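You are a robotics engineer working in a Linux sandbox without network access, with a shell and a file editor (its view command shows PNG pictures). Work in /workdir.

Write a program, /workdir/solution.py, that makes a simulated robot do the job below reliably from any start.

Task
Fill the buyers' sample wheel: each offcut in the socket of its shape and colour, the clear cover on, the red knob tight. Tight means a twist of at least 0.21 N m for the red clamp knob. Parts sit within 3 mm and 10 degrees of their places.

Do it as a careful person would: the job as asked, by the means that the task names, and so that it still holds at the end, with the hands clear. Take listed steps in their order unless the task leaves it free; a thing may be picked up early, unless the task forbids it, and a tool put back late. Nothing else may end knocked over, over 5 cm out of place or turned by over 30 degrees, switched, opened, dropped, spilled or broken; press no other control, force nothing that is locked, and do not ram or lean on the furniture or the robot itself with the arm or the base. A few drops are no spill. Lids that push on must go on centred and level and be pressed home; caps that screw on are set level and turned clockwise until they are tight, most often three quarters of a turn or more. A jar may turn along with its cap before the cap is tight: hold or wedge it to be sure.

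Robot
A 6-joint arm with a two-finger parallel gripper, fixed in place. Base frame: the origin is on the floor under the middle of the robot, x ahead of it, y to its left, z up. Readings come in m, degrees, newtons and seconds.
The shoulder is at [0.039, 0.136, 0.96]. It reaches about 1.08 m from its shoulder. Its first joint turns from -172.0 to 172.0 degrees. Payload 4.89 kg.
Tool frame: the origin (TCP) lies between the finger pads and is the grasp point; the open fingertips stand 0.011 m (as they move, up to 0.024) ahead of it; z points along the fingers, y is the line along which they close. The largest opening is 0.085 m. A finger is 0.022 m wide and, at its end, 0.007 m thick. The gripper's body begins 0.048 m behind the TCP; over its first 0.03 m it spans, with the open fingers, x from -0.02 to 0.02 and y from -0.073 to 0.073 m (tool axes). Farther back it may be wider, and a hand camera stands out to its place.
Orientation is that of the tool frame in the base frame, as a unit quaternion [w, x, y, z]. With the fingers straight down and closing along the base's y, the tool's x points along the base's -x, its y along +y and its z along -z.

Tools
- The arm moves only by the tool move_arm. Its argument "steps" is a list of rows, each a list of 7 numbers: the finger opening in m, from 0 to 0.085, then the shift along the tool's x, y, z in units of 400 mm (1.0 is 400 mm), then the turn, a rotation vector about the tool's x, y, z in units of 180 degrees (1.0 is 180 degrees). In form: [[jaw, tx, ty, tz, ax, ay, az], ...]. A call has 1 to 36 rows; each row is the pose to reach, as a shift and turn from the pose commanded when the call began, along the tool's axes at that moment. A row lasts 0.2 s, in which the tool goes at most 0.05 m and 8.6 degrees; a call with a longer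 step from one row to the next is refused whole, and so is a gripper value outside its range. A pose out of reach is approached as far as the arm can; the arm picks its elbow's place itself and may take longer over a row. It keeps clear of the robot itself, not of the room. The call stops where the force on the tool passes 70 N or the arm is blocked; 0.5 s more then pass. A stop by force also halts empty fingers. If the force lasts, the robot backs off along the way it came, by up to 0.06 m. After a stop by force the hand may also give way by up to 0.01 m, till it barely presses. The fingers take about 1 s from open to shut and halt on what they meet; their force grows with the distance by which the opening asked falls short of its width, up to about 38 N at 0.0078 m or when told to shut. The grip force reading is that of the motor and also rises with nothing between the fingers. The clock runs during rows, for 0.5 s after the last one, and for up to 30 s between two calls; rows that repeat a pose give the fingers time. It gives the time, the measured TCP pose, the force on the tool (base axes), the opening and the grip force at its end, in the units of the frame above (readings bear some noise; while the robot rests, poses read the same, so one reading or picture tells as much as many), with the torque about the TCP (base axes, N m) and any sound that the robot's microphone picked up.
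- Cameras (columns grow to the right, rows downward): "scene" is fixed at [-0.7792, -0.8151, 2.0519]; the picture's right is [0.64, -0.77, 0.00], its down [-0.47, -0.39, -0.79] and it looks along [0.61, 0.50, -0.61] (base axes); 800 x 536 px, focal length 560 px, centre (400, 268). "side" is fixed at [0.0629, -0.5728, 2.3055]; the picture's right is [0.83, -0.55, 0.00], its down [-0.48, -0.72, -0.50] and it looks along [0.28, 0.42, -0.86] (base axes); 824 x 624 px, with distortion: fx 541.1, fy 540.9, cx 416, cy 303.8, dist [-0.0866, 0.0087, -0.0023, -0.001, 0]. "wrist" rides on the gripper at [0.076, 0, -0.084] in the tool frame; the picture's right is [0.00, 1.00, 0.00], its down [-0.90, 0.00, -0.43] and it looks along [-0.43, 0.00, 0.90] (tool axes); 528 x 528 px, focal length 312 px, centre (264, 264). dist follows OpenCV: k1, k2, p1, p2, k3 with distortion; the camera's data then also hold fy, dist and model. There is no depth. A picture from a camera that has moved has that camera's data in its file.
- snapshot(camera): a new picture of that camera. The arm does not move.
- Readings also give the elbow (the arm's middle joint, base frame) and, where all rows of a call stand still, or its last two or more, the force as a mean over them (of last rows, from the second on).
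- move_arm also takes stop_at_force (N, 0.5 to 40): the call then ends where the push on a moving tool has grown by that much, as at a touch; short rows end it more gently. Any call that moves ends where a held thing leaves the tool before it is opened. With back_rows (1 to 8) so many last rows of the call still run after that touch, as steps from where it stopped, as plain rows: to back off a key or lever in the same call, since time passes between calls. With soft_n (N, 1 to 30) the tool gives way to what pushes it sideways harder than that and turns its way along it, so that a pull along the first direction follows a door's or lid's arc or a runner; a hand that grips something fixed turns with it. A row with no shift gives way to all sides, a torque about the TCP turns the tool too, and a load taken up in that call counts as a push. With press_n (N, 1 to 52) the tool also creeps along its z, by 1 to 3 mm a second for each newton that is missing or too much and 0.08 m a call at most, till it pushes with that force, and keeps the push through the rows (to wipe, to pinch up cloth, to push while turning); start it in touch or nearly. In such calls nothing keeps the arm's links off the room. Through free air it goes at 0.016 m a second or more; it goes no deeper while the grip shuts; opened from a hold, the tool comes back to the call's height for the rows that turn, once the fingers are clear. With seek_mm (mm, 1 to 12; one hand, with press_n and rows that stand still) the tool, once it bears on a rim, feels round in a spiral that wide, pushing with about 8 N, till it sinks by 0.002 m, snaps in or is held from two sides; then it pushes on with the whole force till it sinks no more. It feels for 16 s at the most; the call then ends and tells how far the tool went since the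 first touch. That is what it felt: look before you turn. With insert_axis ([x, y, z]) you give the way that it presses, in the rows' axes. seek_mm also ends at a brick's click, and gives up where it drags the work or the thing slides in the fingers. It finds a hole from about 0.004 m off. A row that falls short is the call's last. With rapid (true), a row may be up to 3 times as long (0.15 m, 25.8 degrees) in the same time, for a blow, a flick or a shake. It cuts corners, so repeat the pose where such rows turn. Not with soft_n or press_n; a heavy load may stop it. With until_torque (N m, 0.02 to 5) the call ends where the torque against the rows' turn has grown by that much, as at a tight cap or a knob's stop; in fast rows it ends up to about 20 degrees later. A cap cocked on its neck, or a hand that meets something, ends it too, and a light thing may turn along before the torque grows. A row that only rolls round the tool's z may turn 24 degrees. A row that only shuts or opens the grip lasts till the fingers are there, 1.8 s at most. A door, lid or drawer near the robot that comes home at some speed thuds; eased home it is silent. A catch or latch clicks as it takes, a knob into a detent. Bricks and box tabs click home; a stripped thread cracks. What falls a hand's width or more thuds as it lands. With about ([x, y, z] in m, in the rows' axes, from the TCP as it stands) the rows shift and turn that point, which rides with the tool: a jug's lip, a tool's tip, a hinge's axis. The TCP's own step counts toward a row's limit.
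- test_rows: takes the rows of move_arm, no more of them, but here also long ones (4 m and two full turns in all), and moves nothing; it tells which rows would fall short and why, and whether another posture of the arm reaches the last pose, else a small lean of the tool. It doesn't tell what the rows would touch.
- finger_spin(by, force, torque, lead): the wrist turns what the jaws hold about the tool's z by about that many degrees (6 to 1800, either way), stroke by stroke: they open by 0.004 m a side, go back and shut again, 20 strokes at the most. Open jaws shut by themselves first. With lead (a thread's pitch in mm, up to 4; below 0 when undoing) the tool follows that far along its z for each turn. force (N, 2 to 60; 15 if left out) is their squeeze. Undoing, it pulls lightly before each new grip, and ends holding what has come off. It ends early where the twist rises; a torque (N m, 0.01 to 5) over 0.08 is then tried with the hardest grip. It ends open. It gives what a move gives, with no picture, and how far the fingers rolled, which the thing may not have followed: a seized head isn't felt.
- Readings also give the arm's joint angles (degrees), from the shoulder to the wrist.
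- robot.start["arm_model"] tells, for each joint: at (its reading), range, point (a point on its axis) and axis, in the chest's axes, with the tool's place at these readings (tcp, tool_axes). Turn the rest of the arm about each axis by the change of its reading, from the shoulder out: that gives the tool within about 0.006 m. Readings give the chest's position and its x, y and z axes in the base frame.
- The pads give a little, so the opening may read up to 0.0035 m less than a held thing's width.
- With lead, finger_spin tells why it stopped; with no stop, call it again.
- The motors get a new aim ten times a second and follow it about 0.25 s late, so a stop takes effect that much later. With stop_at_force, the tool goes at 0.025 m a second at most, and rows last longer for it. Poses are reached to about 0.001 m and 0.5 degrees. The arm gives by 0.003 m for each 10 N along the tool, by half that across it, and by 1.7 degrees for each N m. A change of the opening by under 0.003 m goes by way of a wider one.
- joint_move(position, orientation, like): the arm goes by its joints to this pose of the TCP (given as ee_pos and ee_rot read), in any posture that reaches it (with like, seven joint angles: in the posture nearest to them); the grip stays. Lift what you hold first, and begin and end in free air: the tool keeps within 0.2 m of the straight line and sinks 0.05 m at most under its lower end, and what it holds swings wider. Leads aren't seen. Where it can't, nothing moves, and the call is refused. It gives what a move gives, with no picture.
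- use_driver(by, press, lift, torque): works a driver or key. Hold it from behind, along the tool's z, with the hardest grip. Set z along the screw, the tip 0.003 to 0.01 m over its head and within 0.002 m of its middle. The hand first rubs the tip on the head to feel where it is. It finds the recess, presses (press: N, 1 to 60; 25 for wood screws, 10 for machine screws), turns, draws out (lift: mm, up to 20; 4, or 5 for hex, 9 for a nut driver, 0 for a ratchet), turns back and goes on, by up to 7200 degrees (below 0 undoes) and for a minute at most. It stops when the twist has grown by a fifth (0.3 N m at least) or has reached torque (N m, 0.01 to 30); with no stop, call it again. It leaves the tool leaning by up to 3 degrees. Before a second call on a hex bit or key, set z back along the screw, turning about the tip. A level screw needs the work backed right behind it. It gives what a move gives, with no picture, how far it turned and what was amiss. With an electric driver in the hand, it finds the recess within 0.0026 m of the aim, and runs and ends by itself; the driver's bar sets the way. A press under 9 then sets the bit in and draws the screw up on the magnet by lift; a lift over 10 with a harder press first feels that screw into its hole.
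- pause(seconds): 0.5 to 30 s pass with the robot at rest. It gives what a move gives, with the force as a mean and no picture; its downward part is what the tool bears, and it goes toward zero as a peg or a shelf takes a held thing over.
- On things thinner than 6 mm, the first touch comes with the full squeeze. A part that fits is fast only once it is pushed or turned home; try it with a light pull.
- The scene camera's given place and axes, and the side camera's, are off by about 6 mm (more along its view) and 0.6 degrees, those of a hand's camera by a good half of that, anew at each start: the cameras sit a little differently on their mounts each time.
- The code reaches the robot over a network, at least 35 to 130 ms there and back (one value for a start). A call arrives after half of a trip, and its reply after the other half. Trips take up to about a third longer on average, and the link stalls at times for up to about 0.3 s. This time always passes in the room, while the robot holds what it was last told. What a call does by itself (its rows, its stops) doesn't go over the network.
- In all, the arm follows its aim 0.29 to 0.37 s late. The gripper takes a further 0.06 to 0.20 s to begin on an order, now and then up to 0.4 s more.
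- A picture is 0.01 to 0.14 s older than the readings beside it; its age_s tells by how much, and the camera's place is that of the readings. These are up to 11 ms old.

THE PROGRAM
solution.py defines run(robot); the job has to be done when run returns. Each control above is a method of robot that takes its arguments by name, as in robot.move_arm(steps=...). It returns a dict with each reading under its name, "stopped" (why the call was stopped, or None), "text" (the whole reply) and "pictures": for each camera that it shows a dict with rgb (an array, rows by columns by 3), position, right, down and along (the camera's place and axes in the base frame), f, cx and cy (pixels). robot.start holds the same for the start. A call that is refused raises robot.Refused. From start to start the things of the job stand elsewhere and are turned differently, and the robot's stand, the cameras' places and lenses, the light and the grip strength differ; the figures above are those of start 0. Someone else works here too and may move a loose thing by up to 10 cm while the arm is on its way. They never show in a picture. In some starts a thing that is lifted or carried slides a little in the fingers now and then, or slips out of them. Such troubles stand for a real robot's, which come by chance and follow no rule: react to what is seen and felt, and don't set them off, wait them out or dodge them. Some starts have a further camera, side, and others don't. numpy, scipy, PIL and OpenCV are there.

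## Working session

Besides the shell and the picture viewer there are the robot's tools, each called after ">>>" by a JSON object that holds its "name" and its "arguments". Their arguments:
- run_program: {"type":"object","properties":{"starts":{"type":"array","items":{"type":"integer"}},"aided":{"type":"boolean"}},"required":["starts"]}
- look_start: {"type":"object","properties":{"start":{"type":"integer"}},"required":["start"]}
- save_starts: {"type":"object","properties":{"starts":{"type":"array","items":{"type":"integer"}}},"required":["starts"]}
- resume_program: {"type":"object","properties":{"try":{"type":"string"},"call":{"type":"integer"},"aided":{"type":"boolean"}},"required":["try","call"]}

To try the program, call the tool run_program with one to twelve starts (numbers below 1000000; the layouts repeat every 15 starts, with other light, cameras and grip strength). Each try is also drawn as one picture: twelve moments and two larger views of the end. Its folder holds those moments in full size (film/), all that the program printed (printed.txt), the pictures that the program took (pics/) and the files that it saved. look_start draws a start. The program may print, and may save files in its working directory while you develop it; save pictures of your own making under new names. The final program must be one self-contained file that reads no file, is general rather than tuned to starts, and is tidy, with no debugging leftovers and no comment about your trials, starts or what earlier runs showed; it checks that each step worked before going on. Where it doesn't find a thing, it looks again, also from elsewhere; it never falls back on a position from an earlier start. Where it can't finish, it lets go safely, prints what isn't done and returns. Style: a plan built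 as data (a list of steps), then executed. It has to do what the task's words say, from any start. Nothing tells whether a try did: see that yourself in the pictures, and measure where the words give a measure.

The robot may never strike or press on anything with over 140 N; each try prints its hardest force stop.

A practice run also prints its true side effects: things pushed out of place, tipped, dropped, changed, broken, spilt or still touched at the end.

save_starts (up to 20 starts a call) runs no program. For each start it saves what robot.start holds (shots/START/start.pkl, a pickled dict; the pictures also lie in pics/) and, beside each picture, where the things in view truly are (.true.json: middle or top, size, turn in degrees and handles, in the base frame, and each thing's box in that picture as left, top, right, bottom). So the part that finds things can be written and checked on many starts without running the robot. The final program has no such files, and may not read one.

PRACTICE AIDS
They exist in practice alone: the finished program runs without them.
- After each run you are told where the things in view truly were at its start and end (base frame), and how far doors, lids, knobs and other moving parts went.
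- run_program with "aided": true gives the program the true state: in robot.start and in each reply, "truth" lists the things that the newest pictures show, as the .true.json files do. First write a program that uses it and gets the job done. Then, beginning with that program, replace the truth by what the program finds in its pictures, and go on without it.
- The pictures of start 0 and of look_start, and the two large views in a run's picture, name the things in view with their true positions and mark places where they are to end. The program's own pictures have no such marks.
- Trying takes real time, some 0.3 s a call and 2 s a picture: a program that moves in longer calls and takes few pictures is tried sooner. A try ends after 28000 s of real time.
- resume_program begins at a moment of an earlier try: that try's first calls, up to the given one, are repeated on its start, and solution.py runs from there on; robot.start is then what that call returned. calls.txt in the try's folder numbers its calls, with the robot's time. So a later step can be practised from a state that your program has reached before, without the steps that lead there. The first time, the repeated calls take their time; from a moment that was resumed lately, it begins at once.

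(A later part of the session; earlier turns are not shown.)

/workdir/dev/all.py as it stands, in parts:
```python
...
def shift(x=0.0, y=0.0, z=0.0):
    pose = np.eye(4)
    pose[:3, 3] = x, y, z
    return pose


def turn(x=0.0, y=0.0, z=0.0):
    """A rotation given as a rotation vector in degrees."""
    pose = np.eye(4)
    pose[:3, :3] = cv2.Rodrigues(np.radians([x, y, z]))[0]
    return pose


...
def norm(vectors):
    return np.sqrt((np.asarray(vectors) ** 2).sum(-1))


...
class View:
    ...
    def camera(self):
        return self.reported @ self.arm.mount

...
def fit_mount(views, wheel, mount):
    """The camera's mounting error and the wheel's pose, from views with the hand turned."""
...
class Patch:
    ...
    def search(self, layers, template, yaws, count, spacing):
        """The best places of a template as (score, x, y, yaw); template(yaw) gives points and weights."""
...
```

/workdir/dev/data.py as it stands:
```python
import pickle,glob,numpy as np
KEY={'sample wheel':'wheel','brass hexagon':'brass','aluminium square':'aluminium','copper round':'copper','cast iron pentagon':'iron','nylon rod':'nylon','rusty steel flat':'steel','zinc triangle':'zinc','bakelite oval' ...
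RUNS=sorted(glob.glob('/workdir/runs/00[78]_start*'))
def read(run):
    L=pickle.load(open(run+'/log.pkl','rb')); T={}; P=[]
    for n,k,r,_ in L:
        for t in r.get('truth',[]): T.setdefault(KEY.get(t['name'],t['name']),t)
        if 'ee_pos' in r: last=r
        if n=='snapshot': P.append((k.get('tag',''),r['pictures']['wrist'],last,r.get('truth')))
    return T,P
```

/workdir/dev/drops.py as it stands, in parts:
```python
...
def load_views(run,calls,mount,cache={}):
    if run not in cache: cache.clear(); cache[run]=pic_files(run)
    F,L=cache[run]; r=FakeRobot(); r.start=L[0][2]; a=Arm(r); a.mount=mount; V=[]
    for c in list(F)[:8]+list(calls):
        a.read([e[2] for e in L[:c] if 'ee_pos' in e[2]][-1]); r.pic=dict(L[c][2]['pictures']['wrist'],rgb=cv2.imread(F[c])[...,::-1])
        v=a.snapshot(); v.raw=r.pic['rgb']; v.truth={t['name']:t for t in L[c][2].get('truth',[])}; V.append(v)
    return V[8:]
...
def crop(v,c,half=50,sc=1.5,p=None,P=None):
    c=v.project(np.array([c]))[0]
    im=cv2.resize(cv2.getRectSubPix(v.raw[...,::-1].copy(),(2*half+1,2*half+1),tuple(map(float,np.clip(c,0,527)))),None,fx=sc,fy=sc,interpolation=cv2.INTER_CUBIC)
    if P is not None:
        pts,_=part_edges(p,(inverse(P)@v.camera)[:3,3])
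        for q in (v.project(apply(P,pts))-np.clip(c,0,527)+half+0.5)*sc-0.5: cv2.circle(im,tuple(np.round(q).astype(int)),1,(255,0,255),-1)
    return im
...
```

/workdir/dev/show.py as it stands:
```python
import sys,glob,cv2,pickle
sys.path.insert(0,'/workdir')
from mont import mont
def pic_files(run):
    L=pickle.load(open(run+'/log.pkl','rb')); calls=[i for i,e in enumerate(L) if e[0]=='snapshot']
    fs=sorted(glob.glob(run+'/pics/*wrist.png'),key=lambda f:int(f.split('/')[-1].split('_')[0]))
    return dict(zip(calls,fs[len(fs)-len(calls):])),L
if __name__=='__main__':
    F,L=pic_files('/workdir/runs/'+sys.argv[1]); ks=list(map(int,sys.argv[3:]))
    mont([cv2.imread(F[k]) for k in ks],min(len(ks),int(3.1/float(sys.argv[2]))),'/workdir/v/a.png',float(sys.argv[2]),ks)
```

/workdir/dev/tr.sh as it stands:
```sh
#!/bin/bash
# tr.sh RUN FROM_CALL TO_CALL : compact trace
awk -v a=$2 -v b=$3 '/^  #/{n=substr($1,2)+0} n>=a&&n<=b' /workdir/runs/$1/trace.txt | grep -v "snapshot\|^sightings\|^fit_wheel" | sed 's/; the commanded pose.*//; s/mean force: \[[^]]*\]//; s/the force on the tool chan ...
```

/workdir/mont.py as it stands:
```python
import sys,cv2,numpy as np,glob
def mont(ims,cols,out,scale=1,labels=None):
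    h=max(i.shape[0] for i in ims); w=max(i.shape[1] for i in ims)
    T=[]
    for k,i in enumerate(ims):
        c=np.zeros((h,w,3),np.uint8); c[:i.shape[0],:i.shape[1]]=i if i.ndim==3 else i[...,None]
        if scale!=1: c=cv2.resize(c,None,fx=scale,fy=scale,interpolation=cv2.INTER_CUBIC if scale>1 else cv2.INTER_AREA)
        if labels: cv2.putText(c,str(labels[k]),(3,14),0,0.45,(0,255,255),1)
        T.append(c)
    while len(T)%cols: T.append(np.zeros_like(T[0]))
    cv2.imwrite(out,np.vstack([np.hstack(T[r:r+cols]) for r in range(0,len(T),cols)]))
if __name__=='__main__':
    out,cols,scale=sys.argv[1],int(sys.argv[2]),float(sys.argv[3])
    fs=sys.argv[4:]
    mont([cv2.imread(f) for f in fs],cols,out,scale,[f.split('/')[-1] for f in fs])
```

View /workdir/v/a.png

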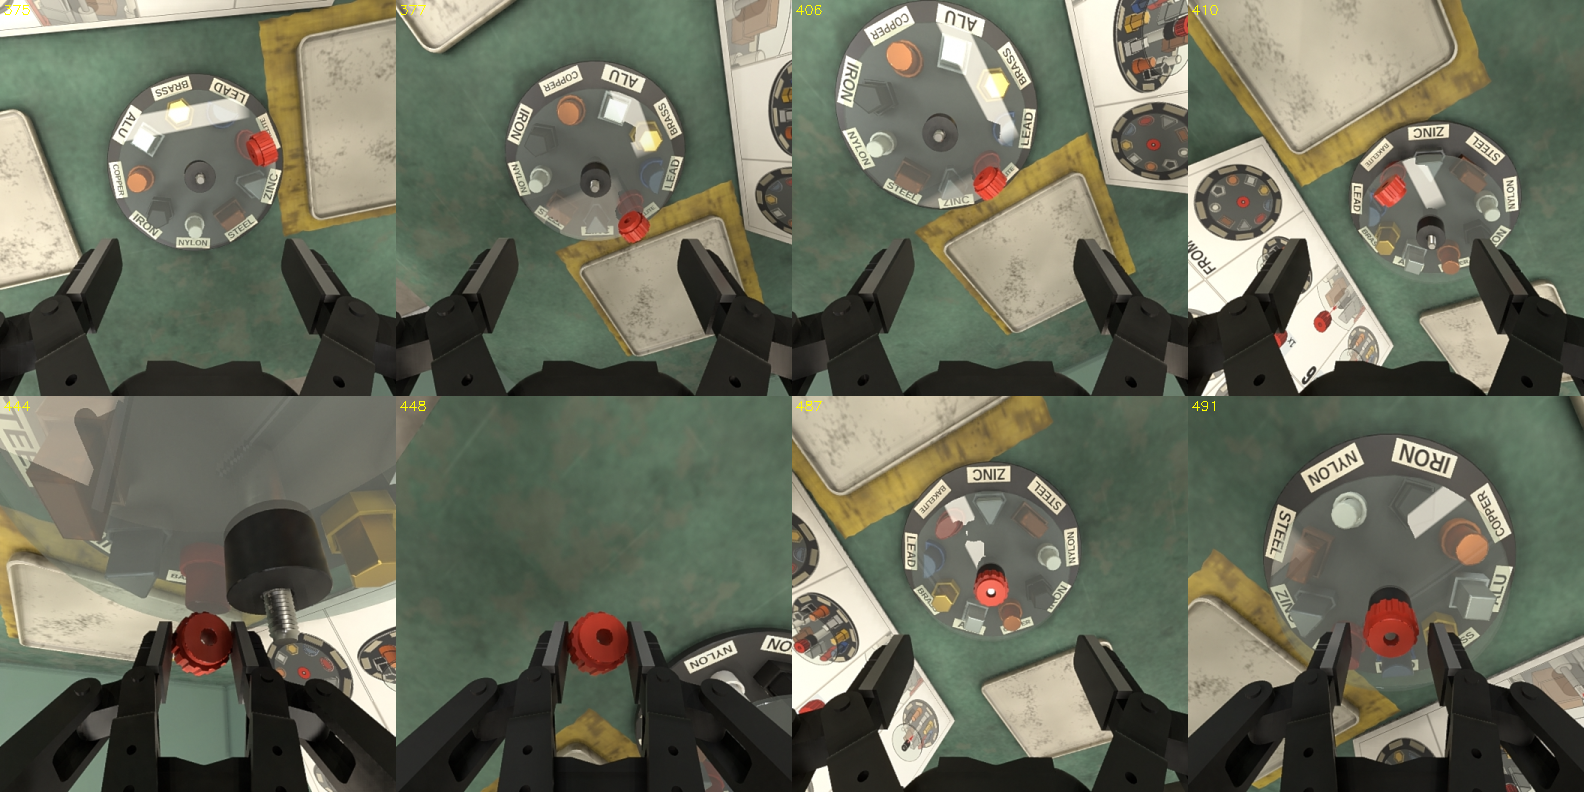

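```bash
cd /workdir; grep -n "INJECT\|PRINT" runs/014_start61/trace.txt | head; grep -n "INJECT\|PRINT" runs/014_start55/trace.txt; grep -n "INJECT\|PRINT" runs/014_start60/trace.txt; awk '/^  #/{n=$1} /INJECT|PRINT/{print FILENAME, n, $0}' runs/014_start61/trace.txt runs/014_start55/trace.txt runs/014_start60/trace.txt | cut -c1-150
```

```text
382:INJECT zinc triangle
387:PRINT the zinc triangle in its socket: the zinc triangle left the fingers
419:PRINT the zinc triangle in its socket: there is no room to put the zinc triangle down
423:PRINT the zinc triangle in its socket: there is no room to put the zinc triangle down
427:PRINT the zinc triangle in its socket: there is no room to put the zinc triangle down
431:PRINT the zinc triangle in its socket: there is no room to put the zinc triangle down
435:PRINT the zinc triangle in its socket: there is no room to put the zinc triangle down
439:PRINT the zinc triangle in its socket: there is no room to put the zinc triangle down
443:PRINT the zinc triangle in its socket: there is no room to put the zinc triangle down
447:PRINT the hand empty and clear: there is no room to put the zinc triangle down
264:PRINT the cast iron pentagon in its socket: the cast iron pentagon left the fingers
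413:PRINT the zinc triangle in its socket: the zinc triangle left the fingers
447:INJECT zinc triangle
452:PRINT the zinc triangle in its socket: the zinc triangle left the fingers
542:PRINT the zinc triangle in its socket: the zinc triangle left the fingers
633:PRINT the zinc triangle in its socket: the zinc triangle left the fingers
749:INJECT clear cover
754:PRINT the clear cover on: the clear cover left the fingers
855:INJECT red clamp knob
860:PRINT the red knob on the stud: the red clamp knob left the fingers
957:PRINT done: the wheel is filled and clamped
958:PRINT cpu 163 calls 598
340:PRINT the bakelite oval in its socket: the bakelite oval stopped 15 mm short of its seat
420:INJECT zinc triangle
425:PRINT the zinc triangle in its socket: the zinc triangle left the fingers
571:INJECT clear cover
576:PRINT the clear cover on: the clear cover left the fingers
676:INJECT red clamp knob
681:PRINT the red knob on the stud: the red clamp knob left the fingers
752:PRINT done: the wheel is filled and clamped
753:PRINT cpu 106 calls 466
runs/014_start61/trace.txt #242 INJECT zinc triangle
runs/014_start61/trace.txt #246 PRINT the zinc triangle in its socket: the zinc triangle left the fingers
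runs/014_start61/trace.txt #267 PRINT the zinc triangle in its socket: there is no room to put the zinc triangle down
runs/014_start61/trace.txt #269 PRINT the zinc triangle in its socket: there is no room to put the zinc triangle down
runs/014_start61/trace.txt #271 PRINT the zinc triangle in its socket: there is no room to put the zinc triangle down
runs/014_start61/trace.txt #273 PRINT the zinc triangle in its socket: there is no room to put the zinc triangle down
runs/014_start61/trace.txt #275 PRINT the zinc triangle in its socket: there is no room to put the zinc triangle down
runs/014_start61/trace.txt #277 PRINT the zinc triangle in its socket: there is no room to put the zinc triangle down
runs/014_start61/trace.txt #279 PRINT the zinc triangle in its socket: there is no room to put the zinc triangle down
runs/014_start61/trace.txt #281 PRINT the hand empty and clear: there is no room to put the zinc triangle down
runs/014_start61/trace.txt #283 PRINT the hand empty and clear: there is no room to put the zinc triangle down
runs/014_start61/trace.txt #285 PRINT the hand empty and clear: there is no room to put the zinc triangle down
runs/014_start61/trace.txt #287 PRINT the hand empty and clear: there is no room to put the zinc triangle down
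runs/014_start61/trace.txt #287 PRINT not done: the zinc triangle in its socket; all offcuts seen in their sockets; the clear cover on; the red knob o
runs/014_start61/trace.txt #287 PRINT cpu 102 calls 288
runs/014_start55/trace.txt #165 PRINT the cast iron pentagon in its socket: the cast iron pentagon left the fingers
runs/014_start55/trace.txt #255 PRINT the zinc triangle in its socket: the zinc triangle left the fingers
runs/014_start55/trace.txt #276 INJECT zinc triangle
runs/014_start55/trace.txt #280 PRINT the zinc triangle in its socket: the zinc triangle left the fingers
runs/014_start55/trace.txt #338 PRINT the zinc triangle in its socket: the zinc triangle left the fingers
runs/014_start55/trace.txt #397 PRINT the zinc triangle in its socket: the zinc triangle left the fingers
runs/014_start55/trace.txt #463 INJECT clear cover
runs/014_start55/trace.txt #467 PRINT the clear cover on: the clear cover left the fingers
runs/014_start55/trace.txt #528 INJECT red clamp knob
runs/014_start55/trace.txt #532 PRINT the red knob on the stud: the red clamp knob left the fingers
runs/014_start55/trace.txt #597 PRINT done: the wheel is filled and clamped
runs/014_start55/trace.txt #597 PRINT cpu 163 calls 598
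runs/014_start60/trace.txt #211 PRINT the bakelite oval in its socket: the bakelite oval stopped 15 mm short of its seat
runs/014_start60/trace.txt #259 INJECT zinc triangle
runs/014_start60/trace.txt #263 PRINT the zinc triangle in its socket: the zinc triangle left the fingers
runs/014_start60/trace.txt #349 INJECT clear cover
runs/014_start60/trace.txt #353 PRINT the clear cover on: the clear cover left the fingers
runs/014_start60/trace.txt #414 INJECT red clamp knob
runs/014_start60/trace.txt #418 PRINT the red knob on the stud: the red clamp knob left the fingers
runs/014_start60/trace.txt #465 PRINT done: the wheel is filled and clamped
runs/014_start60/trace.txt #465 PRINT cpu 106 calls 466
```

```bash
cd /workdir; dev/tr.sh 014_start55 246 440 150 | grep -v "^verify" | grep -v "w 0.08[45]" | cut -c1-140 | head -130
```

```text
 #247 mv 1 t 400.4 [0.5584, -0.1258, 0.8201] F [-0.2, 0.0, 0.1] w 0.0335 0.1 
 #248 mv 8 f4 t 402.7 [0.5578, -0.126, 0.7812] F [-0.1, 0.0, 0.0] w 0.0335 0.1 
 #250 mv 1 t 404.1 [0.5588, -0.1257, 0.7801] F [-0.1, -0.8, -0.7] w 0.0335 0.1 
 #251 mv 1 t 405.5 [0.5588, -0.1257, 0.7802] F [-0.4, 0.7, -0.2] w 0.0228 19.8 
 #253 mv 4 t 407.2 [0.5587, -0.1252, 0.8455] F [0.0, -0.3, -0.1] w 0.0 16.2 
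 #254 mv 3 t 408.0 [0.5589, -0.1254, 0.8453] F [-0.4, 0.3, 0.0] w 0.0 16.2 / stopped in row 1: the held thing left the tool
 #255 mv 1 t 409.0 [0.5587, -0.1254, 0.8503] F [-0.8, -0.5, 0.2] w 0.0 16.3 
PRINT the zinc triangle in its socket: the zinc triangle left the fingers
 #256 mv 2 t 410.1 [0.5601, -0.1267, 0.8801] F [-0.6, -0.1, -0.6] w 0.0 16.6 
find_fallen zinc tri m 1.09 [ 562.2 -120.3 760. ] yaw -48.5 tilt 0.0 TRUE [0.555, -0.122, 0.76] yaw 69.0 tilt 0
plan_move zinc triangle cost 16 exact 1 w 22.8 o 33.8 lean 10
 #265 mv 18 t 436.4 [0.566, -0.1264, 0.8614] F [-0.1, 0.2, 1.1] w 0.0344 0.0 
 #267 mv 1 t 437.7 [0.5626, -0.1219, 0.8233] F [0.7, -0.6, 0.0] w 0.0344 0.1 
 #269 mv 1 t 439.0 [0.5621, -0.1241, 0.8219] F [-0.2, -0.5, -0.1] w 0.0344 0.1 
 #270 mv 8 f4 t 441.4 [0.564, -0.1227, 0.7838] F [0.3, 0.4, -0.4] w 0.0344 0.1 
 #272 mv 1 t 442.6 [0.5617, -0.1221, 0.7818] F [0.0, 0.3, 0.0] w 0.0344 0.2 
 #273 mv 1 t 444.0 [0.5617, -0.1221, 0.7818] F [0.2, 0.0, -0.7] w 0.0224 19.6 
 #275 mv 4 t 445.7 [0.5611, -0.1212, 0.8487] F [1.1, -0.2, -0.5] w 0.0224 20.0 
 #276 mv 6 t 447.7 [0.6367, -0.2379, 0.8552] F [-0.3, -0.4, -1.2] w 0.0224 19.7 
INJECT zinc triangle
 #277 mv 2 t 448.9 [0.6384, -0.2439, 0.8551] F [0.3, 0.0, -0.3] w 0.0592 0.0 
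 #278 mv 4 t 451.2 [0.6383, -0.2438, 0.8552] F [0.1, -0.9, -0.7] w 0.0 15.3 
 #279 mv 3 t 452.6 [0.6383, -0.2438, 0.8552] F [0.4, 0.8, 0.7] w 0.0 14.9 
 #280 mv 1 t 453.5 [0.6377, -0.2445, 0.8593] F [0.3, -1.1, -0.9] w 0.0 15.2 
PRINT the zinc triangle in its socket: the zinc triangle left the fingers
 #281 mv 2 t 454.7 [0.637, -0.2447, 0.8798] F [0.2, 0.6, 0.8] w 0.0 14.8 
find_fallen zinc tri m 1.32 [ 634.3 -207.8 752.3] yaw 143.1 tilt 90.0 TRUE [0.633, -0.207, 0.747] yaw -37.0 tilt 90
plan_move zinc triangle NONE
plan_move zinc triangle cost 21 exact 0 w 40.0 o 51.0 lean 3
 #290 mv 15 t 488.0 [0.631, -0.206, 0.8479] F [-0.3, -0.4, 0.5] w 0.0512 0.2 
 #292 mv 1 t 489.4 [0.6332, -0.205, 0.813] F [0.7, 0.4, -1.0] w 0.0512 0.0 
 #294 mv 1 t 490.7 [0.6334, -0.207, 0.8087] F [-1.1, 0.1, -0.1] w 0.0512 0.1 
 #295 mv 8 f4 t 493.0 [0.634, -0.2072, 0.768] F [-0.3, 0.0, -0.9] w 0.0512 0.0 
 #297 mv 1 t 494.3 [0.633, -0.2066, 0.7682] F [0.5, -0.1, 0.1] w 0.0512 0.1 
 #298 mv 1 t 496.2 [0.6331, -0.2067, 0.7682] F [-1.0, 0.5, -0.1] w 0.0397 19.9 
 #300 mv 4 t 498.0 [0.6341, -0.2049, 0.8344] F [-0.2, -0.2, -0.8] w 0.0397 20.0 
find_held d [ 0.1 -0. 0. ] rv[ 0. 0.2 -0. ] m 0.95 [ 635.6 -206.1 818.4] yaw 142.7 tilt 90.0 TRUE [0.634, -0.205, 0.813] yaw -37.0 tilt 90
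 #302 mv 9 t 500.9 [0.6339, -0.3861, 0.8392] F [0.0, -0.4, -0.3] w 0.0397 19.4 
find_held d [ 0.3 0. -2.1] rv[-0. -4. 0.] m 0.98 [ 637.7 -382.5 826. ] yaw 131.7 tilt 68.7 TRUE [0.639, -0.379, 0.816] yaw -11.0 tilt 69
 #304 mv 2 t 502.5 [0.6365, -0.3833, 0.7947] F [0.1, 0.8, -1.1] w 0.0397 19.9 
 #305 mv 8 f3 t 504.4 [0.637, -0.3834, 0.7794] F [-0.8, -0.6, 0.0] w 0.0397 19.2 stopped in row 6: TOUCH
 #306 mv 1 t 505.7 [0.637, -0.3833, 0.7795] F [1.2, -0.7, 0.5] w 0.0484 0.0 
 #307 mv 4 t 507.3 [0.6366, -0.3814, 0.8456] F [0.0, 0.0, 0.3] w 0.0484 0.1 
set_down done
plan_move zinc triangle NONE
plan_move zinc triangle cost 9 exact 0 w 25.3 o 36.3 lean 35
 #308 mv 20 t 513.6 [0.6603, -0.3611, 0.8414] F [0.1, -0.4, -0.3] w 0.036 0.0 
 #310 mv 1 t 515.1 [0.6452, -0.3742, 0.8088] F [0.0, -0.9, -0.2] w 0.036 0.0 
 #312 mv 1 t 516.4 [0.647, -0.3729, 0.8082] F [0.3, -0.7, 0.5] w 0.036 0.0 
 #313 mv 9 f4 t 519.0 [0.6454, -0.3743, 0.7689] F [-1.0, 0.6, 0.1] w 0.036 0.2 
 #315 mv 1 t 520.2 [0.6468, -0.3734, 0.7678] F [-0.2, -0.7, 0.5] w 0.036 0.0 
 #316 mv 1 t 521.6 [0.6468, -0.3733, 0.7674] F [0.3, 0.8, 0.6] w 0.0265 19.8 
 #318 mv 4 t 523.3 [0.6471, -0.3722, 0.8322] F [0.3, 0.4, -1.2] w 0.0265 19.8 
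find_held d [ 1.4 0. -2.5] rv[-2. 0. -3.1] m 0.66 [ 643.5 -376.9 825.1] yaw 136.0 tilt 68.8 TRUE [0.642, -0.374, 0.819] yaw -14.0 tilt 68
 #320 mv 19 t 528.2 [0.5741, -0.3744, 0.8367] F [0.0, 0.7, -0.5] w 0.0265 19.8 
find_held d [-1.2 0. -1.5] rv[2.8 0. 4.3] m 0.57 [ 577. -377.2 830.1] yaw 39.9 tilt 0.3 TRUE [0.585, -0.381, 0.828] yaw -85.0 tilt 2
 #322 mv 2 t 529.8 [0.5754, -0.3749, 0.7921] F [-0.3, -0.3, -1.6] w 0.0265 20.1 
 #323 mv 8 f3 t 531.8 [0.5741, -0.3757, 0.7692] F [0.6, 0.4, -0.1] w 0.0265 20.0 stopped in row 7: TOUCH
 #324 mv 1 t 533.1 [0.5755, -0.3756, 0.7692] F [-0.3, -0.1, 0.6] w 0.0334 0.0 
 #325 mv 4 t 534.7 [0.5747, -0.3734, 0.8343] F [-0.4, -0.3, -0.8] w 0.0334 0.0 
set_down done
plan_move zinc triangle cost 0 exact 1 w 22.8 o 33.8 lean 0
 #326 mv 9 t 537.3 [0.5788, -0.3841, 0.8619] F [0.7, -0.2, 0.2] w 0.0334 0.0 
 #328 mv 1 t 538.6 [0.5816, -0.3823, 0.8234] F [-0.2, 0.6, 0.0] w 0.0334 0.1 
 #330 mv 1 t 539.9 [0.581, -0.3864, 0.8201] F [0.3, 1.3, 0.2] w 0.0334 0.1 
 #331 mv 8 f4 t 542.2 [0.5794, -0.3876, 0.78] F [0.4, 0.7, 0.2] w 0.0331 0.0 
 #333 mv 1 t 543.5 [0.5804, -0.3843, 0.7811] F [-0.1, 0.0, -0.3] w 0.0335 0.1 
 #334 mv 1 t 544.8 [0.5804, -0.3843, 0.7812] F [0.1, -0.1, 0.1] w 0.0224 20.0 
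 #336 mv 4 t 546.5 [0.5802, -0.385, 0.8486] F [-0.2, -1.0, 0.6] w 0.0 14.1 
 #337 mv 3 t 547.4 [0.5801, -0.385, 0.8485] F [-0.1, -0.1, 0.6] w 0.0 14.1 / stopped in row 1: the held thing left the tool
 #338 mv 1 t 548.3 [0.5791, -0.3858, 0.8536] F [0.8, -0.5, 0.0] w 0.0 13.5 
PRINT the zinc triangle in its socket: the zinc triangle left the fingers
 #339 mv 2 t 549.5 [0.5807, -0.3857, 0.8807] F [0.1, -0.5, 0.8] w 0.0 14.3 
find_fallen zinc tri m 1.23 [ 587.8 -410.3 746.8] yaw -158.9 tilt 90.0 TRUE [0.592, -0.409, 0.747] yaw -160.0 tilt 90
plan_move zinc triangle NONE
plan_move zinc triangle cost 22 exact 0 w 40.0 o 51.0 lean 4
 #348 mv 5 t 597.7 [0.5895, -0.4066, 0.8488] F [0.2, 0.3, 0.0] w 0.0512 0.0 
 #350 mv 1 t 599.1 [0.5875, -0.4112, 0.81] F [-0.3, 0.0, 1.0] w 0.0512 0.0 
 #352 mv 1 t 600.4 [0.5895, -0.409, 0.8088] F [0.3, 0.5, -0.8] w 0.0512 0.1 
 #353 mv 8 f4 t 602.7 [0.592, -0.4087, 0.7717] F [0.6, -1.0, 0.4] w 0.0512 0.1 
 #355 mv 1 t 603.9 [0.5891, -0.4101, 0.7695] F [-0.4, -0.2, -0.2] w 0.0512 0.1 
 #356 mv 1 t 605.9 [0.5891, -0.4101, 0.7696] F [0.3, 0.4, 0.1] w 0.04 19.7 
 #358 mv 4 t 607.6 [0.5856, -0.4089, 0.835] F [0.5, 0.8, -1.3] w 0.04 19.3 
find_held d [ 0.1 -0. 0. ] rv[ 0. -0.2 0. ] m 1.03 [ 585.4 -409.6 812.1] yaw -159.3 tilt 90.0 TRUE [0.589, -0.408, 0.812] yaw -159.0 tilt 90
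 #360 mv 13 t 611.4 [0.634, -0.3811, 0.8397] F [-0.9, -0.3, -1.5] w 0.04 20.3 
find_held d [-0.2 -0. -0.9] rv[ 0. -4.2 0. ] m 1.09 [ 640.8 -376.5 818.9] yaw 161.6 tilt 111.4 TRUE [0.643, -0.379, 0.819] yaw 97.0 tilt 111
 #362 mv 2 t 613.0 [0.6332, -0.3839, 0.7989] F [0.4, 0.0, -0.6] w 0.04 19.7 
 #363 mv 8 f3 t 615.1 [0.6328, -0.381, 0.7745] F [-0.6, -1.2, 0.9] w 0.04 19.6 stopped in row 7: TOUCH
 #364 mv 1 t 616.5 [0.6329, -0.3809, 0.7746] F [-0.5, 0.3, -1.2] w 0.0486 0.1 
 #365 mv 4 t 618.0 [0.6335, -0.3799, 0.8386] F [-0.1, 0.0, -0.1] w 0.0486 0.1 
set_down done
plan_move zinc triangle NONE
plan_move zinc triangle cost 11 exact 0 w 25.3 o 36.3 lean 24
 #366 mv 18 t 625.7 [0.6546, -0.3663, 0.8456] F [-0.8, 0.7, 0.1] w 0.0365 0.0 
 #368 mv 1 t 627.1 [0.642, -0.3719, 0.8113] F [0.5, -0.7, 0.3] w 0.0365 0.0 
 #370 mv 1 t 628.4 [0.6454, -0.3715, 0.8073] F [-0.8, -1.2, 0.5] w 0.0365 0.1 
 #371 mv 8 f4 t 630.7 [0.6478, -0.3733, 0.7684] F [0.3, 0.5, 0.1] w 0.0365 0.0 
 #373 mv 1 t 631.9 [0.6443, -0.371, 0.7683] F [0.4, -0.6, -0.4] w 0.0365 0.0 
 #374 mv 1 t 633.2 [0.6443, -0.371, 0.7672] F [-0.3, -0.6, 0.4] w 0.0265 19.8 
 #376 mv 4 t 635.0 [0.6428, -0.3702, 0.8361] F [0.3, 0.0, -1.8] w 0.0265 19.8 
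find_held d [-0.8 0. 2.5] rv[-3.6 0. -3.6] m 0.73 [ 637.5 -371.6 818.7] yaw -7.4 tilt 68.9 TRUE [0.639, -0.377, 0.822] yaw 103.0 tilt 111
 #378 mv 20 t 640.0 [0.5332, -0.3301, 0.8349] F [0.9, -0.9, -0.5] w 0.0265 19.7 
find_held d [0.1 0. 0.1] rv[-0.2 -0. -0.2] m 0.57 [ 545.3 -338.7 823.3] yaw -74.6 tilt 0.2 TRUE [0.538, -0.34, 0.823] yaw -20.0 tilt 180
 #380 mv 2 t 641.8 [0.5319, -0.3304, 0.7952] F [-0.5, -0.4, -0.1] w 0.0265 19.9 
 #381 mv 8 f3 t 644.0 [0.5313, -0.3315, 0.7717] F [-0.2, -0.1, -0.7] w 0.0265 19.9 stopped in row 8: TOUCH
 #382 mv 1 t 645.2 [0.5313, -0.3315, 0.7716] F [-0.2, -0.7, 0.5] w 0.0336 0.1 
 #383 mv 4 t 646.8 [0.5312, -0.33, 0.838] F [0.2, -0.3, -0.3] w 0.0336 0.0 
set_down done
plan_move zinc triangle cost 0 exact 1 w 22.8 o 33.8 lean 0
 #384 mv 11 t 649.9 [0.5397, -0.3449, 0.8607] F [0.0, 0.3, -0.3] w 0.0336 0.0 
 #386 mv 1 t 651.2 [0.5368, -0.3404, 0.8226] F [-0.4, 0.1, 0.3] w 0.0336 0.1 
 #388 mv 1 t 652.5 [0.5366, -0.3418, 0.8215] F [0.4, 1.0, -0.6] w 0.0336 0.1 
 #389 mv 9 f4 t 655.0 [0.5362, -0.3412, 0.7805] F [0.5, -0.3, 0.8] w 0.0336 0.1 
 #391 mv 1 t 656.2 [0.5363, -0.3412, 0.7806] F [-0.3, -0.3, 0.4] w 0.0336 0.1 
 #392 mv 1 t 657.6 [0.5363, -0.3412, 0.7806] F [0.8, 0.1, 1.0] w 0.0225 19.1 
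 #394 mv 4 t 659.3 [0.5363, -0.3411, 0.8472] F [-0.3, 0.5, -1.2] w 0.0225 20.4 
 #395 mv 8 t 662.1 [0.7066, -0.3571, 0.8567] F [0.1, -1.1, 0.2] w 0.0 16.5 stopped in row 8: the held thing left the tool
 #396 mv 3 t 663.5 [0.7065, -0.3572, 0.8568] F [0.2, 0.4, -0.2] w 0.0 16.4 
 #397 mv 1 t 664.5 [0.7066, -0.3575, 0.862] F [-1.1, -0.7, -0.5] w 0.0 16.5 
PRINT the zinc triangle in its socket: the zinc triangle left the fingers
 #398 mv 1 t 665.5 [0.7059, -0.357, 0.8795] F [-0.5, 0.5, -0.4] w 0.0 16.5 
is_at zinc tri False m 0.49 d [ 0.3 -0.4 0. ] TRUE [0.565, -0.399, 0.751] yaw -53.0 tilt 90
find_fallen zinc tri m 1.19 [ 567.3 -403.5 757.1] yaw -52.0 tilt 90.0 TRUE [0.565, -0.399, 0.751] yaw -53.0 tilt 90
plan_move zinc triangle NONE
plan_move zinc triangle cost 19 exact 0 w 25.3 o 36.3 lean 51
 #407 mv 34 t 695.5 [0.5329, -0.4255, 0.8348] F [0.3, -0.3, 0.5] w 0.0369 0.1 
 #409 mv 1 t 696.8 [0.5541, -0.409, 0.8088] F [0.4, -0.2, -0.5] w 0.0369 0.0 
 #411 mv 1 t 698.2 [0.5539, -0.4077, 0.8059] F [-0.5, -0.1, 0.1] w 0.0369 0.1 
 #412 mv 8 f4 t 700.6 [0.5523, -0.4081, 0.7666] F [0.0, 0.3, 1.2] w 0.0369 0.1 
 #414 mv 1 t 701.9 [0.5548, -0.4088, 0.7657] F [0.0, 0.4, -0.2] w 0.0369 0.1 
```

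```bash
cd /workdir; dev/tr.sh 014_start60 190 214 230; dev/tr.sh 014_start61 250 268 170
```

```text
 #191 mv 4 t 256.7 [1.014, 0.0139, 0.8494] F [0.4, -0.4, 0.6] w 0.0276 42.3 
 #192 mv 36 t 264.7 [0.855, -0.2421, 0.8608] F [-0.7, 0.4, -0.3] w 0.0276 42.5 
 #193 mv 4 t 266.4 [0.8371, -0.2686, 0.8597] F [0.4, -1.0, -0.6] w 0.0262 42.7 
find_held d [ 0.2 -0.1 0. ] rv[-0. 0. 0.1] m 0.60 [ 838.4 -273.6 836.8] yaw 18.5 tilt 0.2 TRUE [0.839, -0.274, 0.837] yaw 1.0 tilt 1
 #195 mv 8 f6 t 268.9 [0.8365, -0.2685, 0.8214] F [-0.3, -0.4, -0.5] w 0.0262 43.1 
find_held d [ 1.1 -0. -2.8] rv[-0. -0. 0.] m 0.67 [ 837.5 -273.5 801.5] yaw 18.4 tilt 0.2 TRUE [0.838, -0.274, 0.798] yaw 1.0 tilt 1
 #197 mv 3 f6 t 270.4 [0.8374, -0.2693, 0.8091] F [-0.2, -0.3, -0.4] w 0.0262 43.1 
find_held d [-0.2 -0. -0.1] rv[ 0. 0. -0.] m 0.56 [ 838.4 -273.7 789.1] yaw 18.5 tilt 0.2 TRUE [0.839, -0.274, 0.786] yaw 1.0 tilt 1
 #199 mv 1 f6 t 271.5 [0.8374, -0.2693, 0.8094] F [-0.7, -0.6, 0.0] w 0.0262 42.7 
 #200 mv 5 f6 t 272.7 [0.8369, -0.2688, 0.8079] F [-0.9, -0.3, 0.1] w 0.0262 43.0 stopped in row 3: TOUCH
find_held d [-0. -0. -0.] rv[-0. 0. 0.1] m 0.52 [ 837.9 -273.1 787.8] yaw 18.4 tilt 0.1 TRUE [0.839, -0.274, 0.785] yaw 1.0 tilt 1
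 #202 mv 5 {'press_n': 10, 'seek_mm': 4} t 290.1 [0.8375, -0.2675, 0.8072] F [2.3, -0.4, 5.1] w 0.0262 42.9 / the tool went since the first touch: [0.0005, 0.0011, -0.0002]
find_held d [-0.1 -0. -0. ] rv[-0. 0. 0.] m 0.62 [ 838.4 -271.8 787.3] yaw 21.6 tilt 0.5 TRUE [0.839, -0.272, 0.784] yaw 4.0 tilt 1
 #204 mv 4 f6 t 291.5 [0.8371, -0.2677, 0.8074] F [1.5, -0.7, 0.3] w 0.0262 42.4 stopped in row 3: TOUCH
find_held d [ 0. 0. -0.] rv[-0. -0. 0.1] m 0.60 [ 838.1 -271.9 787.3] yaw 21.5 tilt 0.6 TRUE [0.839, -0.273, 0.784] yaw 4.0 tilt 1
 #206 mv 5 {'press_n': 10, 'seek_mm': 4} t 298.2 [0.8377, -0.2681, 0.807] F [-0.3, 1.1, 0.7] w 0.0262 42.8 / the tool went since the first touch: [0.0008, -0.0004, -0.0002] / stopped in row 5: it sank and bears again, or is held f
find_held d [ 0. -0. -0.] rv[-0. 0. 0.] m 0.71 [ 838.6 -272.4 787.1] yaw 22.7 tilt 1.7 TRUE [0.839, -0.273, 0.784] yaw 5.0 tilt 1
 #208 mv 4 f6 t 299.4 [0.8375, -0.2682, 0.807] F [0.1, 0.3, 1.8] w 0.0262 42.5 stopped in row 3: TOUCH
find_held d [-0.1 -0. -0. ] rv[-0.1 0. 0.2] m 0.70 [ 838.4 -272.4 787.1] yaw 22.4 tilt 1.7 TRUE [0.839, -0.273, 0.784] yaw 5.0 tilt 2
 #210 mv 5 {'press_n': 10, 'seek_mm': 4} t 307.1 [0.8381, -0.2682, 0.8069] F [-0.4, -0.3, 0.7] w 0.0262 42.9 / the tool went since the first touch: [0.0005, -0.0001, 0.0001] / stopped in row 5: it sank and bears again, or is held 
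find_held d [ 0. -0. -0.] rv[-0. 0. 0.1] m 0.52 [ 838.7 -272.4 786.9] yaw 23.4 tilt 2.3 TRUE [0.839, -0.273, 0.784] yaw 6.0 tilt 2
PRINT the bakelite oval in its socket: the bakelite oval stopped 15 mm short of its seat
 #212 mv 4 t 308.8 [0.8397, -0.2667, 0.8799] F [0.0, 0.2, -0.4] w 0.0262 43.2 
find_held d [-0.1 0. -0. ] rv[-0. 0. 0.] m 0.50 [ 840.4 -270.7 859.9] yaw 23.4 tilt 2.3 TRUE [0.841, -0.271, 0.857] yaw 6.0 tilt 2
 #214 mv 24 t 314.5 [0.7036, -0.2842, 0.8462] F [0.4, -1.6, -0.4] w 0.0262 43.1 
 #250 mv 12 t 405.5 [0.9122, -0.1211, 0.9381] F [-0.9, -0.5, -0.4] w 0.0852 0.1 
 #252 mv 13 t 409.3 [0.8997, -0.131, 0.9362] F [-0.2, 0.5, 0.8] w 0.0852 0.1 
 #254 mv 12 t 412.7 [0.9093, -0.141, 0.9383] F [1.0, 0.1, 0.1] w 0.0852 0.1 
verify zinc tri m 1.27 d [-0.1 -0.1 0. ] [ 865.5 -137.6 752.6] yaw 121.0 tilt 90.0 TRUE [0.867, -0.138, 0.751] yaw -59.0 tilt 90
find_fallen zinc tri m 1.27 [ 865.5 -137.6 752.6] yaw 121.0 tilt 90.0 TRUE [0.867, -0.138, 0.751] yaw -59.0 tilt 90
plan_move zinc triangle NONE
plan_move zinc triangle cost 22 exact 0 w 40.0 o 51.0 lean 6
 #256 mv 20 t 447.6 [0.8614, -0.1327, 0.8496] F [0.2, -0.5, -0.3] w 0.0511 0.0 
verify zinc tri m 1.09 d [ 1. -1.1 0. ] [ 866.5 -138.6 752.6] yaw 121.3 tilt 90.0 TRUE [0.867, -0.138, 0.751] yaw -59.0 tilt 90
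verify zinc tri m 1.09 d [ 1. -1.1 0. ] [ 866.5 -138.6 752.6] yaw 121.3 tilt 90.0 TRUE [0.867, -0.138, 0.751] yaw -59.0 tilt 90
 #258 mv 1 t 448.9 [0.8659, -0.1373, 0.8096] F [0.8, 0.6, -0.2] w 0.0511 0.2 
verify zinc tri m 1.16 d [-0.2 -0.3 -0. ] [ 866.4 -139. 752.6] yaw 120.9 tilt 90.0 TRUE [0.867, -0.138, 0.751] yaw -59.0 tilt 90
verify zinc tri m 1.16 d [-0.2 -0.3 -0. ] [ 866.4 -139. 752.6] yaw 120.9 tilt 90.0 TRUE [0.867, -0.138, 0.751] yaw -59.0 tilt 90
 #260 mv 1 t 450.2 [0.8654, -0.1377, 0.8093] F [0.2, -0.2, 0.1] w 0.0511 0.0 
 #261 mv 9 f4 t 452.8 [0.8644, -0.1378, 0.7689] F [0.5, 0.4, 0.7] w 0.0511 0.1 
verify zinc tri m 1.09 d [ 0.4 -0.8 0. ] [ 866.7 -139.7 752.6] yaw 121.6 tilt 90.0 TRUE [0.867, -0.138, 0.751] yaw -59.0 tilt 90
 #263 mv 1 t 454.0 [0.8663, -0.1375, 0.7679] F [0.3, 0.9, 0.2] w 0.0511 0.1 
 #264 mv 1 t 456.0 [0.8663, -0.1375, 0.7682] F [0.7, -0.8, 0.1] w 0.0401 24.3 
 #266 mv 4 t 457.7 [0.8658, -0.1372, 0.8343] F [0.8, -0.9, -1.1] w 0.0401 24.3 
find_held d [-0.1 0. -0.2] rv[0. 5.1 0. ] m 0.99 [ 867.5 -139.9 819.4] yaw 121.7 tilt 89.8 TRUE [0.867, -0.139, 0.818] yaw -58.0 tilt 90
PRINT the zinc triangle in its socket: there is no room to put the zinc triangle down
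 #268 mv 3 t 459.4 [0.8665, -0.1387, 0.8788] F [-0.8, -0.4, -1.0] w 0.0401 24.7 
```

```bash
cd /workdir; grep -h "^plan_move" runs/01[034]*/trace.txt runs/009*/trace.txt | grep "exact 1" | sed 's/cost [0-9]*//; s/ o .*//' | sort | uniq -c; echo; for f in runs/0{09,10,12,13,14}*/trace.txt; do awk -v f=$f '/INJECT/{inj=NR} /left the fingers/{ if (NR-inj>8) print f, $0}' $f; done | cut -c1-140; grep -c "w 28.0" runs/01[34]*/trace.txt | grep -v ":0"
```

```text
     15 plan_move aluminium square  exact 1 w 20.0
     15 plan_move bakelite oval  exact 1 w 17.0
      3 plan_move bakelite oval  exact 1 w 28.0
     14 plan_move brass hexagon  exact 1 w 22.0
     16 plan_move cast iron pentagon  exact 1 w 23.5
     18 plan_move clear cover  exact 1 w 30.0
     14 plan_move copper round  exact 1 w 22.0
     15 plan_move lead half round  exact 1 w 14.0
     14 plan_move nylon rod  exact 1 w 16.0
     18 plan_move red clamp knob  exact 1 w 32.0
     14 plan_move rusty steel flat  exact 1 w 14.0
     24 plan_move zinc triangle  exact 1 w 22.8

runs/010_start31/trace.txt PRINT the lead half round in its socket: the lead half round left the fingers
runs/010_start37/trace.txt PRINT the bakelite oval in its socket: the bakelite oval left the fingers
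runs/012_start46/trace.txt PRINT the zinc triangle in its socket: the zinc triangle left the fingers
runs/012_start46/trace.txt PRINT the zinc triangle in its socket: the zinc triangle left the fingers
runs/012_start46/trace.txt PRINT the zinc triangle in its socket: the zinc triangle left the fingers
runs/012_start46/trace.txt PRINT the zinc triangle in its socket: the zinc triangle left the fingers
runs/012_start46/trace.txt PRINT the zinc triangle in its socket: the zinc triangle left the fingers
runs/012_start46/trace.txt PRINT the zinc triangle in its socket: the zinc triangle left the fingers
runs/012_start46/trace.txt PRINT the zinc triangle in its socket: the zinc triangle left the fingers
runs/012_start47/trace.txt PRINT the zinc triangle in its socket: the zinc triangle left the fingers
runs/012_start47/trace.txt PRINT the zinc triangle in its socket: the zinc triangle left the fingers
runs/012_start47/trace.txt PRINT the zinc triangle in its socket: the zinc triangle left the fingers
runs/012_start47/trace.txt PRINT the zinc triangle in its socket: the zinc triangle left the fingers
runs/012_start47/trace.txt PRINT the zinc triangle in its socket: the zinc triangle left the fingers
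runs/012_start47/trace.txt PRINT the zinc triangle in its socket: the zinc triangle left the fingers
runs/012_start47/trace.txt PRINT the zinc triangle in its socket: the zinc triangle left the fingers
runs/013_start49/trace.txt PRINT the aluminium square in its socket: the aluminium square left the fingers
runs/013_start49/trace.txt PRINT the aluminium square in its socket: the aluminium square left the fingers
runs/014_start55/trace.txt PRINT the cast iron pentagon in its socket: the cast iron pentagon left the fingers
runs/014_start55/trace.txt PRINT the zinc triangle in its socket: the zinc triangle left the fingers
runs/014_start55/trace.txt PRINT the zinc triangle in its socket: the zinc triangle left the fingers
runs/014_start55/trace.txt PRINT the zinc triangle in its socket: the zinc triangle left the fingers
runs/014_start57/trace.txt PRINT the lead half round in its socket: the lead half round left the fingers
runs/014_start57/trace.txt PRINT the bakelite oval in its socket: the bakelite oval left the fingers
runs/013_start48/trace.txt:5
runs/013_start53/trace.txt:1
runs/013_start54/trace.txt:1
runs/014_start60/trace.txt:1
```

```bash
cd /workdir; cat dev/drops.py; cat dev/t20.py; cat dev/lib.py | head -40; grep -h "^find_held" runs/013*/trace.txt | awk '{print}' | grep -c . ; python - <<'E'
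import re,glob
for f in sorted(glob.glob('runs/01[34]*/trace.txt')):
    cur=None; ms=[]
    for l in open(f):
        if l.startswith('plan_move'): cur=l
        if l.startswith('find_held') and cur and 'knob' in cur: ms.append(re.search(r' m (\S+)',l).group(1))
    print(f[5:16],' '.join(ms))
E
```

```text
from lib import *
from show import pic_files
BY={p.name:p for p in PARTS}
def load_views(run,calls,mount,cache={}):
    if run not in cache: cache.clear(); cache[run]=pic_files(run)
    F,L=cache[run]; r=FakeRobot(); r.start=L[0][2]; a=Arm(r); a.mount=mount; V=[]
    for c in list(F)[:8]+list(calls):
        a.read([e[2] for e in L[:c] if 'ee_pos' in e[2]][-1]); r.pic=dict(L[c][2]['pictures']['wrist'],rgb=cv2.imread(F[c])[...,::-1])
        v=a.snapshot(); v.raw=r.pic['rgb']; v.truth={t['name']:t for t in L[c][2].get('truth',[])}; V.append(v)
    return V[8:]
def cases(pat='011_*'):
    return [(run,d) for run in sorted(glob.glob('/workdir/runs/'+pat)) for d in pickle.load(open(run+'/drops.pkl','rb'))]
def load(run,d):
    b=Bench(); b.wheel,b.trays,b.leaflets,b.bare_spots=d['wheel'],d['trays'],d['leaflets'],d['spots']
    b.loose={BY[n]:P for n,P in d['loose'].items()}; b.fitted={BY[n]:P for n,P in d['fitted'].items()}
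    return BY[d['part']],b,load_views(run,d['calls'],d['mount'])
def crop(v,c,half=50,sc=1.5,p=None,P=None):
    c=v.project(np.array([c]))[0]
    im=cv2.resize(cv2.getRectSubPix(v.raw[...,::-1].copy(),(2*half+1,2*half+1),tuple(map(float,np.clip(c,0,527)))),None,fx=sc,fy=sc,interpolation=cv2.INTER_CUBIC)
    if P is not None:
        pts,_=part_edges(p,(inverse(P)@v.camera)[:3,3])
        for q in (v.project(apply(P,pts))-np.clip(c,0,527)+half+0.5)*sc-0.5: cv2.circle(im,tuple(np.round(q).astype(int)),1,(255,0,255),-1)
    return im
if __name__=='__main__':
    ims=[];lab=[]
    for k,(run,d) in enumerate(cases()):
        p,b,V=load(run,d); c=d['truth']['centre']
        v=max(V,key=lambda v:v.shows(v.project(c+block([-.02,.02],[-.02,.02],[0]))).sum())
        ims.append(crop(v,c,55,1.6)); lab.append('%d %s %d'%(k,short(p)[:4],d['truth']['tilt']))
    mont(ims,9,'/workdir/v/a.png',1,lab)
from drops import *
import multiprocessing as mp
cv2.setNumThreads(1)
def mid(p,P): o=p.outline; return apply(P,[*(o.max(0)+o.min(0))/2,p.height/2])
def one(k):
    run,d=cases()[k]; p,b,V=load(run,d); t=d['truth']; c=np.array(t['centre'])
    t0=time.process_time(); P,m=find_fallen(V,p,around(d['last'],0.2),b); t0=time.process_time()-t0
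    e=(mid(p,P)-c)*1e3; tl=tilt(P); b.loose[p]=P
    m2=0; pickle.dump(P,open('/workdir/dev/fallen_%d.pkl'%k,'wb'))
    class R: start=pickle.load(open(run+'/log.pkl','rb'))[0][2]
    j=Job(R); j.bench=b; t1=time.process_time()
    try:
        g,pk=j.choose_grip(p); T=g.tool(pk); o=b.obstacles(p); sp=b.free_spots(p,P)
        gs='exact' if g.exact else 'stand' if abs(best_rest(p,g,sp,b.wheel,o)[1][2,2])>0.9 else 'lay'
        gs+=' w%.0f o%.0f c%.0f lean %.0f cam %.1f room %.1f'%(g.width*1e3,g.opening*1e3,g.cost,180-tilt(T),T[2,0],1e3*o.room(T,hand_spheres(g.opening)))
    except Trouble as x: gs='NOGRIP'
    v=max(V,key=lambda v:v.shows(v.project(c+block([-.02,.02],[-.02,.02],[0]))).sum())
    return '%d %s m %.2f false %.2f e %.1f tilt %.0f/%.0f t %.0f %.1f %s'%(k,short(p)[:5],m,m2,norm(e),tl,t['tilt'],t0,time.process_time()-t1,gs),crop(v,mid(p,P),55,1.6,p,P),'%d %s %.2f'%(k,short(p)[:4],m)
if __name__=='__main__':
    ks=list(map(int,sys.argv[1:])) or range(44)
    R=mp.Pool(2).map(one,ks)
    for r in R: print(r[0])
    mont([r[1] for r in R],min(9,len(R)),'/workdir/v/a.png',1,[r[2] for r in R])
import glob,sys,time
sys.path.insert(0,'/workdir'); sys.path.insert(0,'/workdir/dev')
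exec(compile(''.join(open(f).read() for f in sorted(glob.glob('/workdir/dev/parts/*.py'))),'/workdir/dev/all.py','exec'))
open('/workdir/dev/all.py','w').write(''.join(open(f).read() for f in sorted(glob.glob('/workdir/dev/parts/*.py'))))
from data import *
from mont import mont
np.set_printoptions(precision=2,suppress=True,linewidth=200)
class FakeRobot:
    def snapshot(s,camera): return {'pictures':{'wrist':s.pic}}
def views_of(run,mount=None,only=None):
    T,P=read(run); r=FakeRobot(); r.start=P[0][2]; a=Arm(r); V=[]
    if mount is not None: a.mount=mount
    for tag,pic,last,truth in P:
        if only and not tag.startswith(only): continue
        a.read(last); r.pic=pic; v=a.snapshot(); v.tag=tag; v.raw=pic['rgb']; v.truth={KEY.get(t['name'],t['name']):t for t in truth or []}; V.append(v)
    return T,V,a
def short(p): return {'clear cover':'cover','red clamp knob':'knob'}.get(p.name) or KEY[p.name]
def true_pose(p,t):
    o=p.outline; mid=(o.max(0)+o.min(0))/2
    return shift(*t['centre'][:2],t['foot_top_z'][0])@turn(z=t['yaw'])@shift(-mid[0],-mid[1])
283
013_start48 0.75 0.71 0.71
013_start49 0.71 0.71 0.70
013_start50 0.71 0.69 0.68
013_start51 0.71 0.71 0.69
013_start52 0.68 0.71 0.71
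013_start53 0.86 0.89 0.87
013_start54 0.77 0.77 0.77
013_start59 0.87 0.85 0.86
014_start55 0.80 0.79 0.75 0.74 0.78
014_start56 0.41 0.52 0.52 0.49 0.45 0.50 0.54
014_start57 0.55 0.66 0.72 0.74 0.72 0.69 0.73
014_start58 
014_start60 0.70 0.68 0.67
014_start61 
```

```bash
cd /workdir; cat > dev/knob.py <<'E'
from drops import *
import re
def calib(run):
    l=[l for l in open(run+'/trace.txt') if l.startswith('fit_mount')][-1]
    v=[np.array(list(map(float,re.findall(r'-?\d+\.?\d*',g)))) for g in re.findall(r'\[([^\]]*)\]',l)]
    mount=shift(*v[0]/1e3)@turn(*v[1]); wheel=shift(*v[2]/1e3)@turn(*v[3])
    F,L=pic_files(run); V=load_views(run,list(F)[8:12],mount)
    mount,wheel,_=fit_mount(V,wheel,mount); return mount,wheel
def tk(v): return [t for n,t in v.truth.items() if n.startswith('red clamp')][0]
if __name__=='__main__':
    run='/workdir/runs/014_start56'; m,w=calib(run)
    calls=[359,363,366,375,377,379,381,406,436,438,441,444,456,458,461,464,479,489]
    F,L=pic_files(run); calls=[c if c in F else c+1 for c in calls]
    V=load_views(run,calls,m); ims=[]
    for v in V:
        c=np.array(tk(v)['centre']); d=norm(c-v.camera[:3,3]); h=int(0.026*v.focal/d)
        ims.append(cv2.resize(crop(v,c,h,1),(256,256),interpolation=cv2.INTER_CUBIC))
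    mont(ims,6,'/workdir/v/a.png',1,calls)
E
cd dev; export OMP_NUM_THREADS=1 OPENBLAS_NUM_THREADS=1; python knob.py
```

```text
(no output)
```

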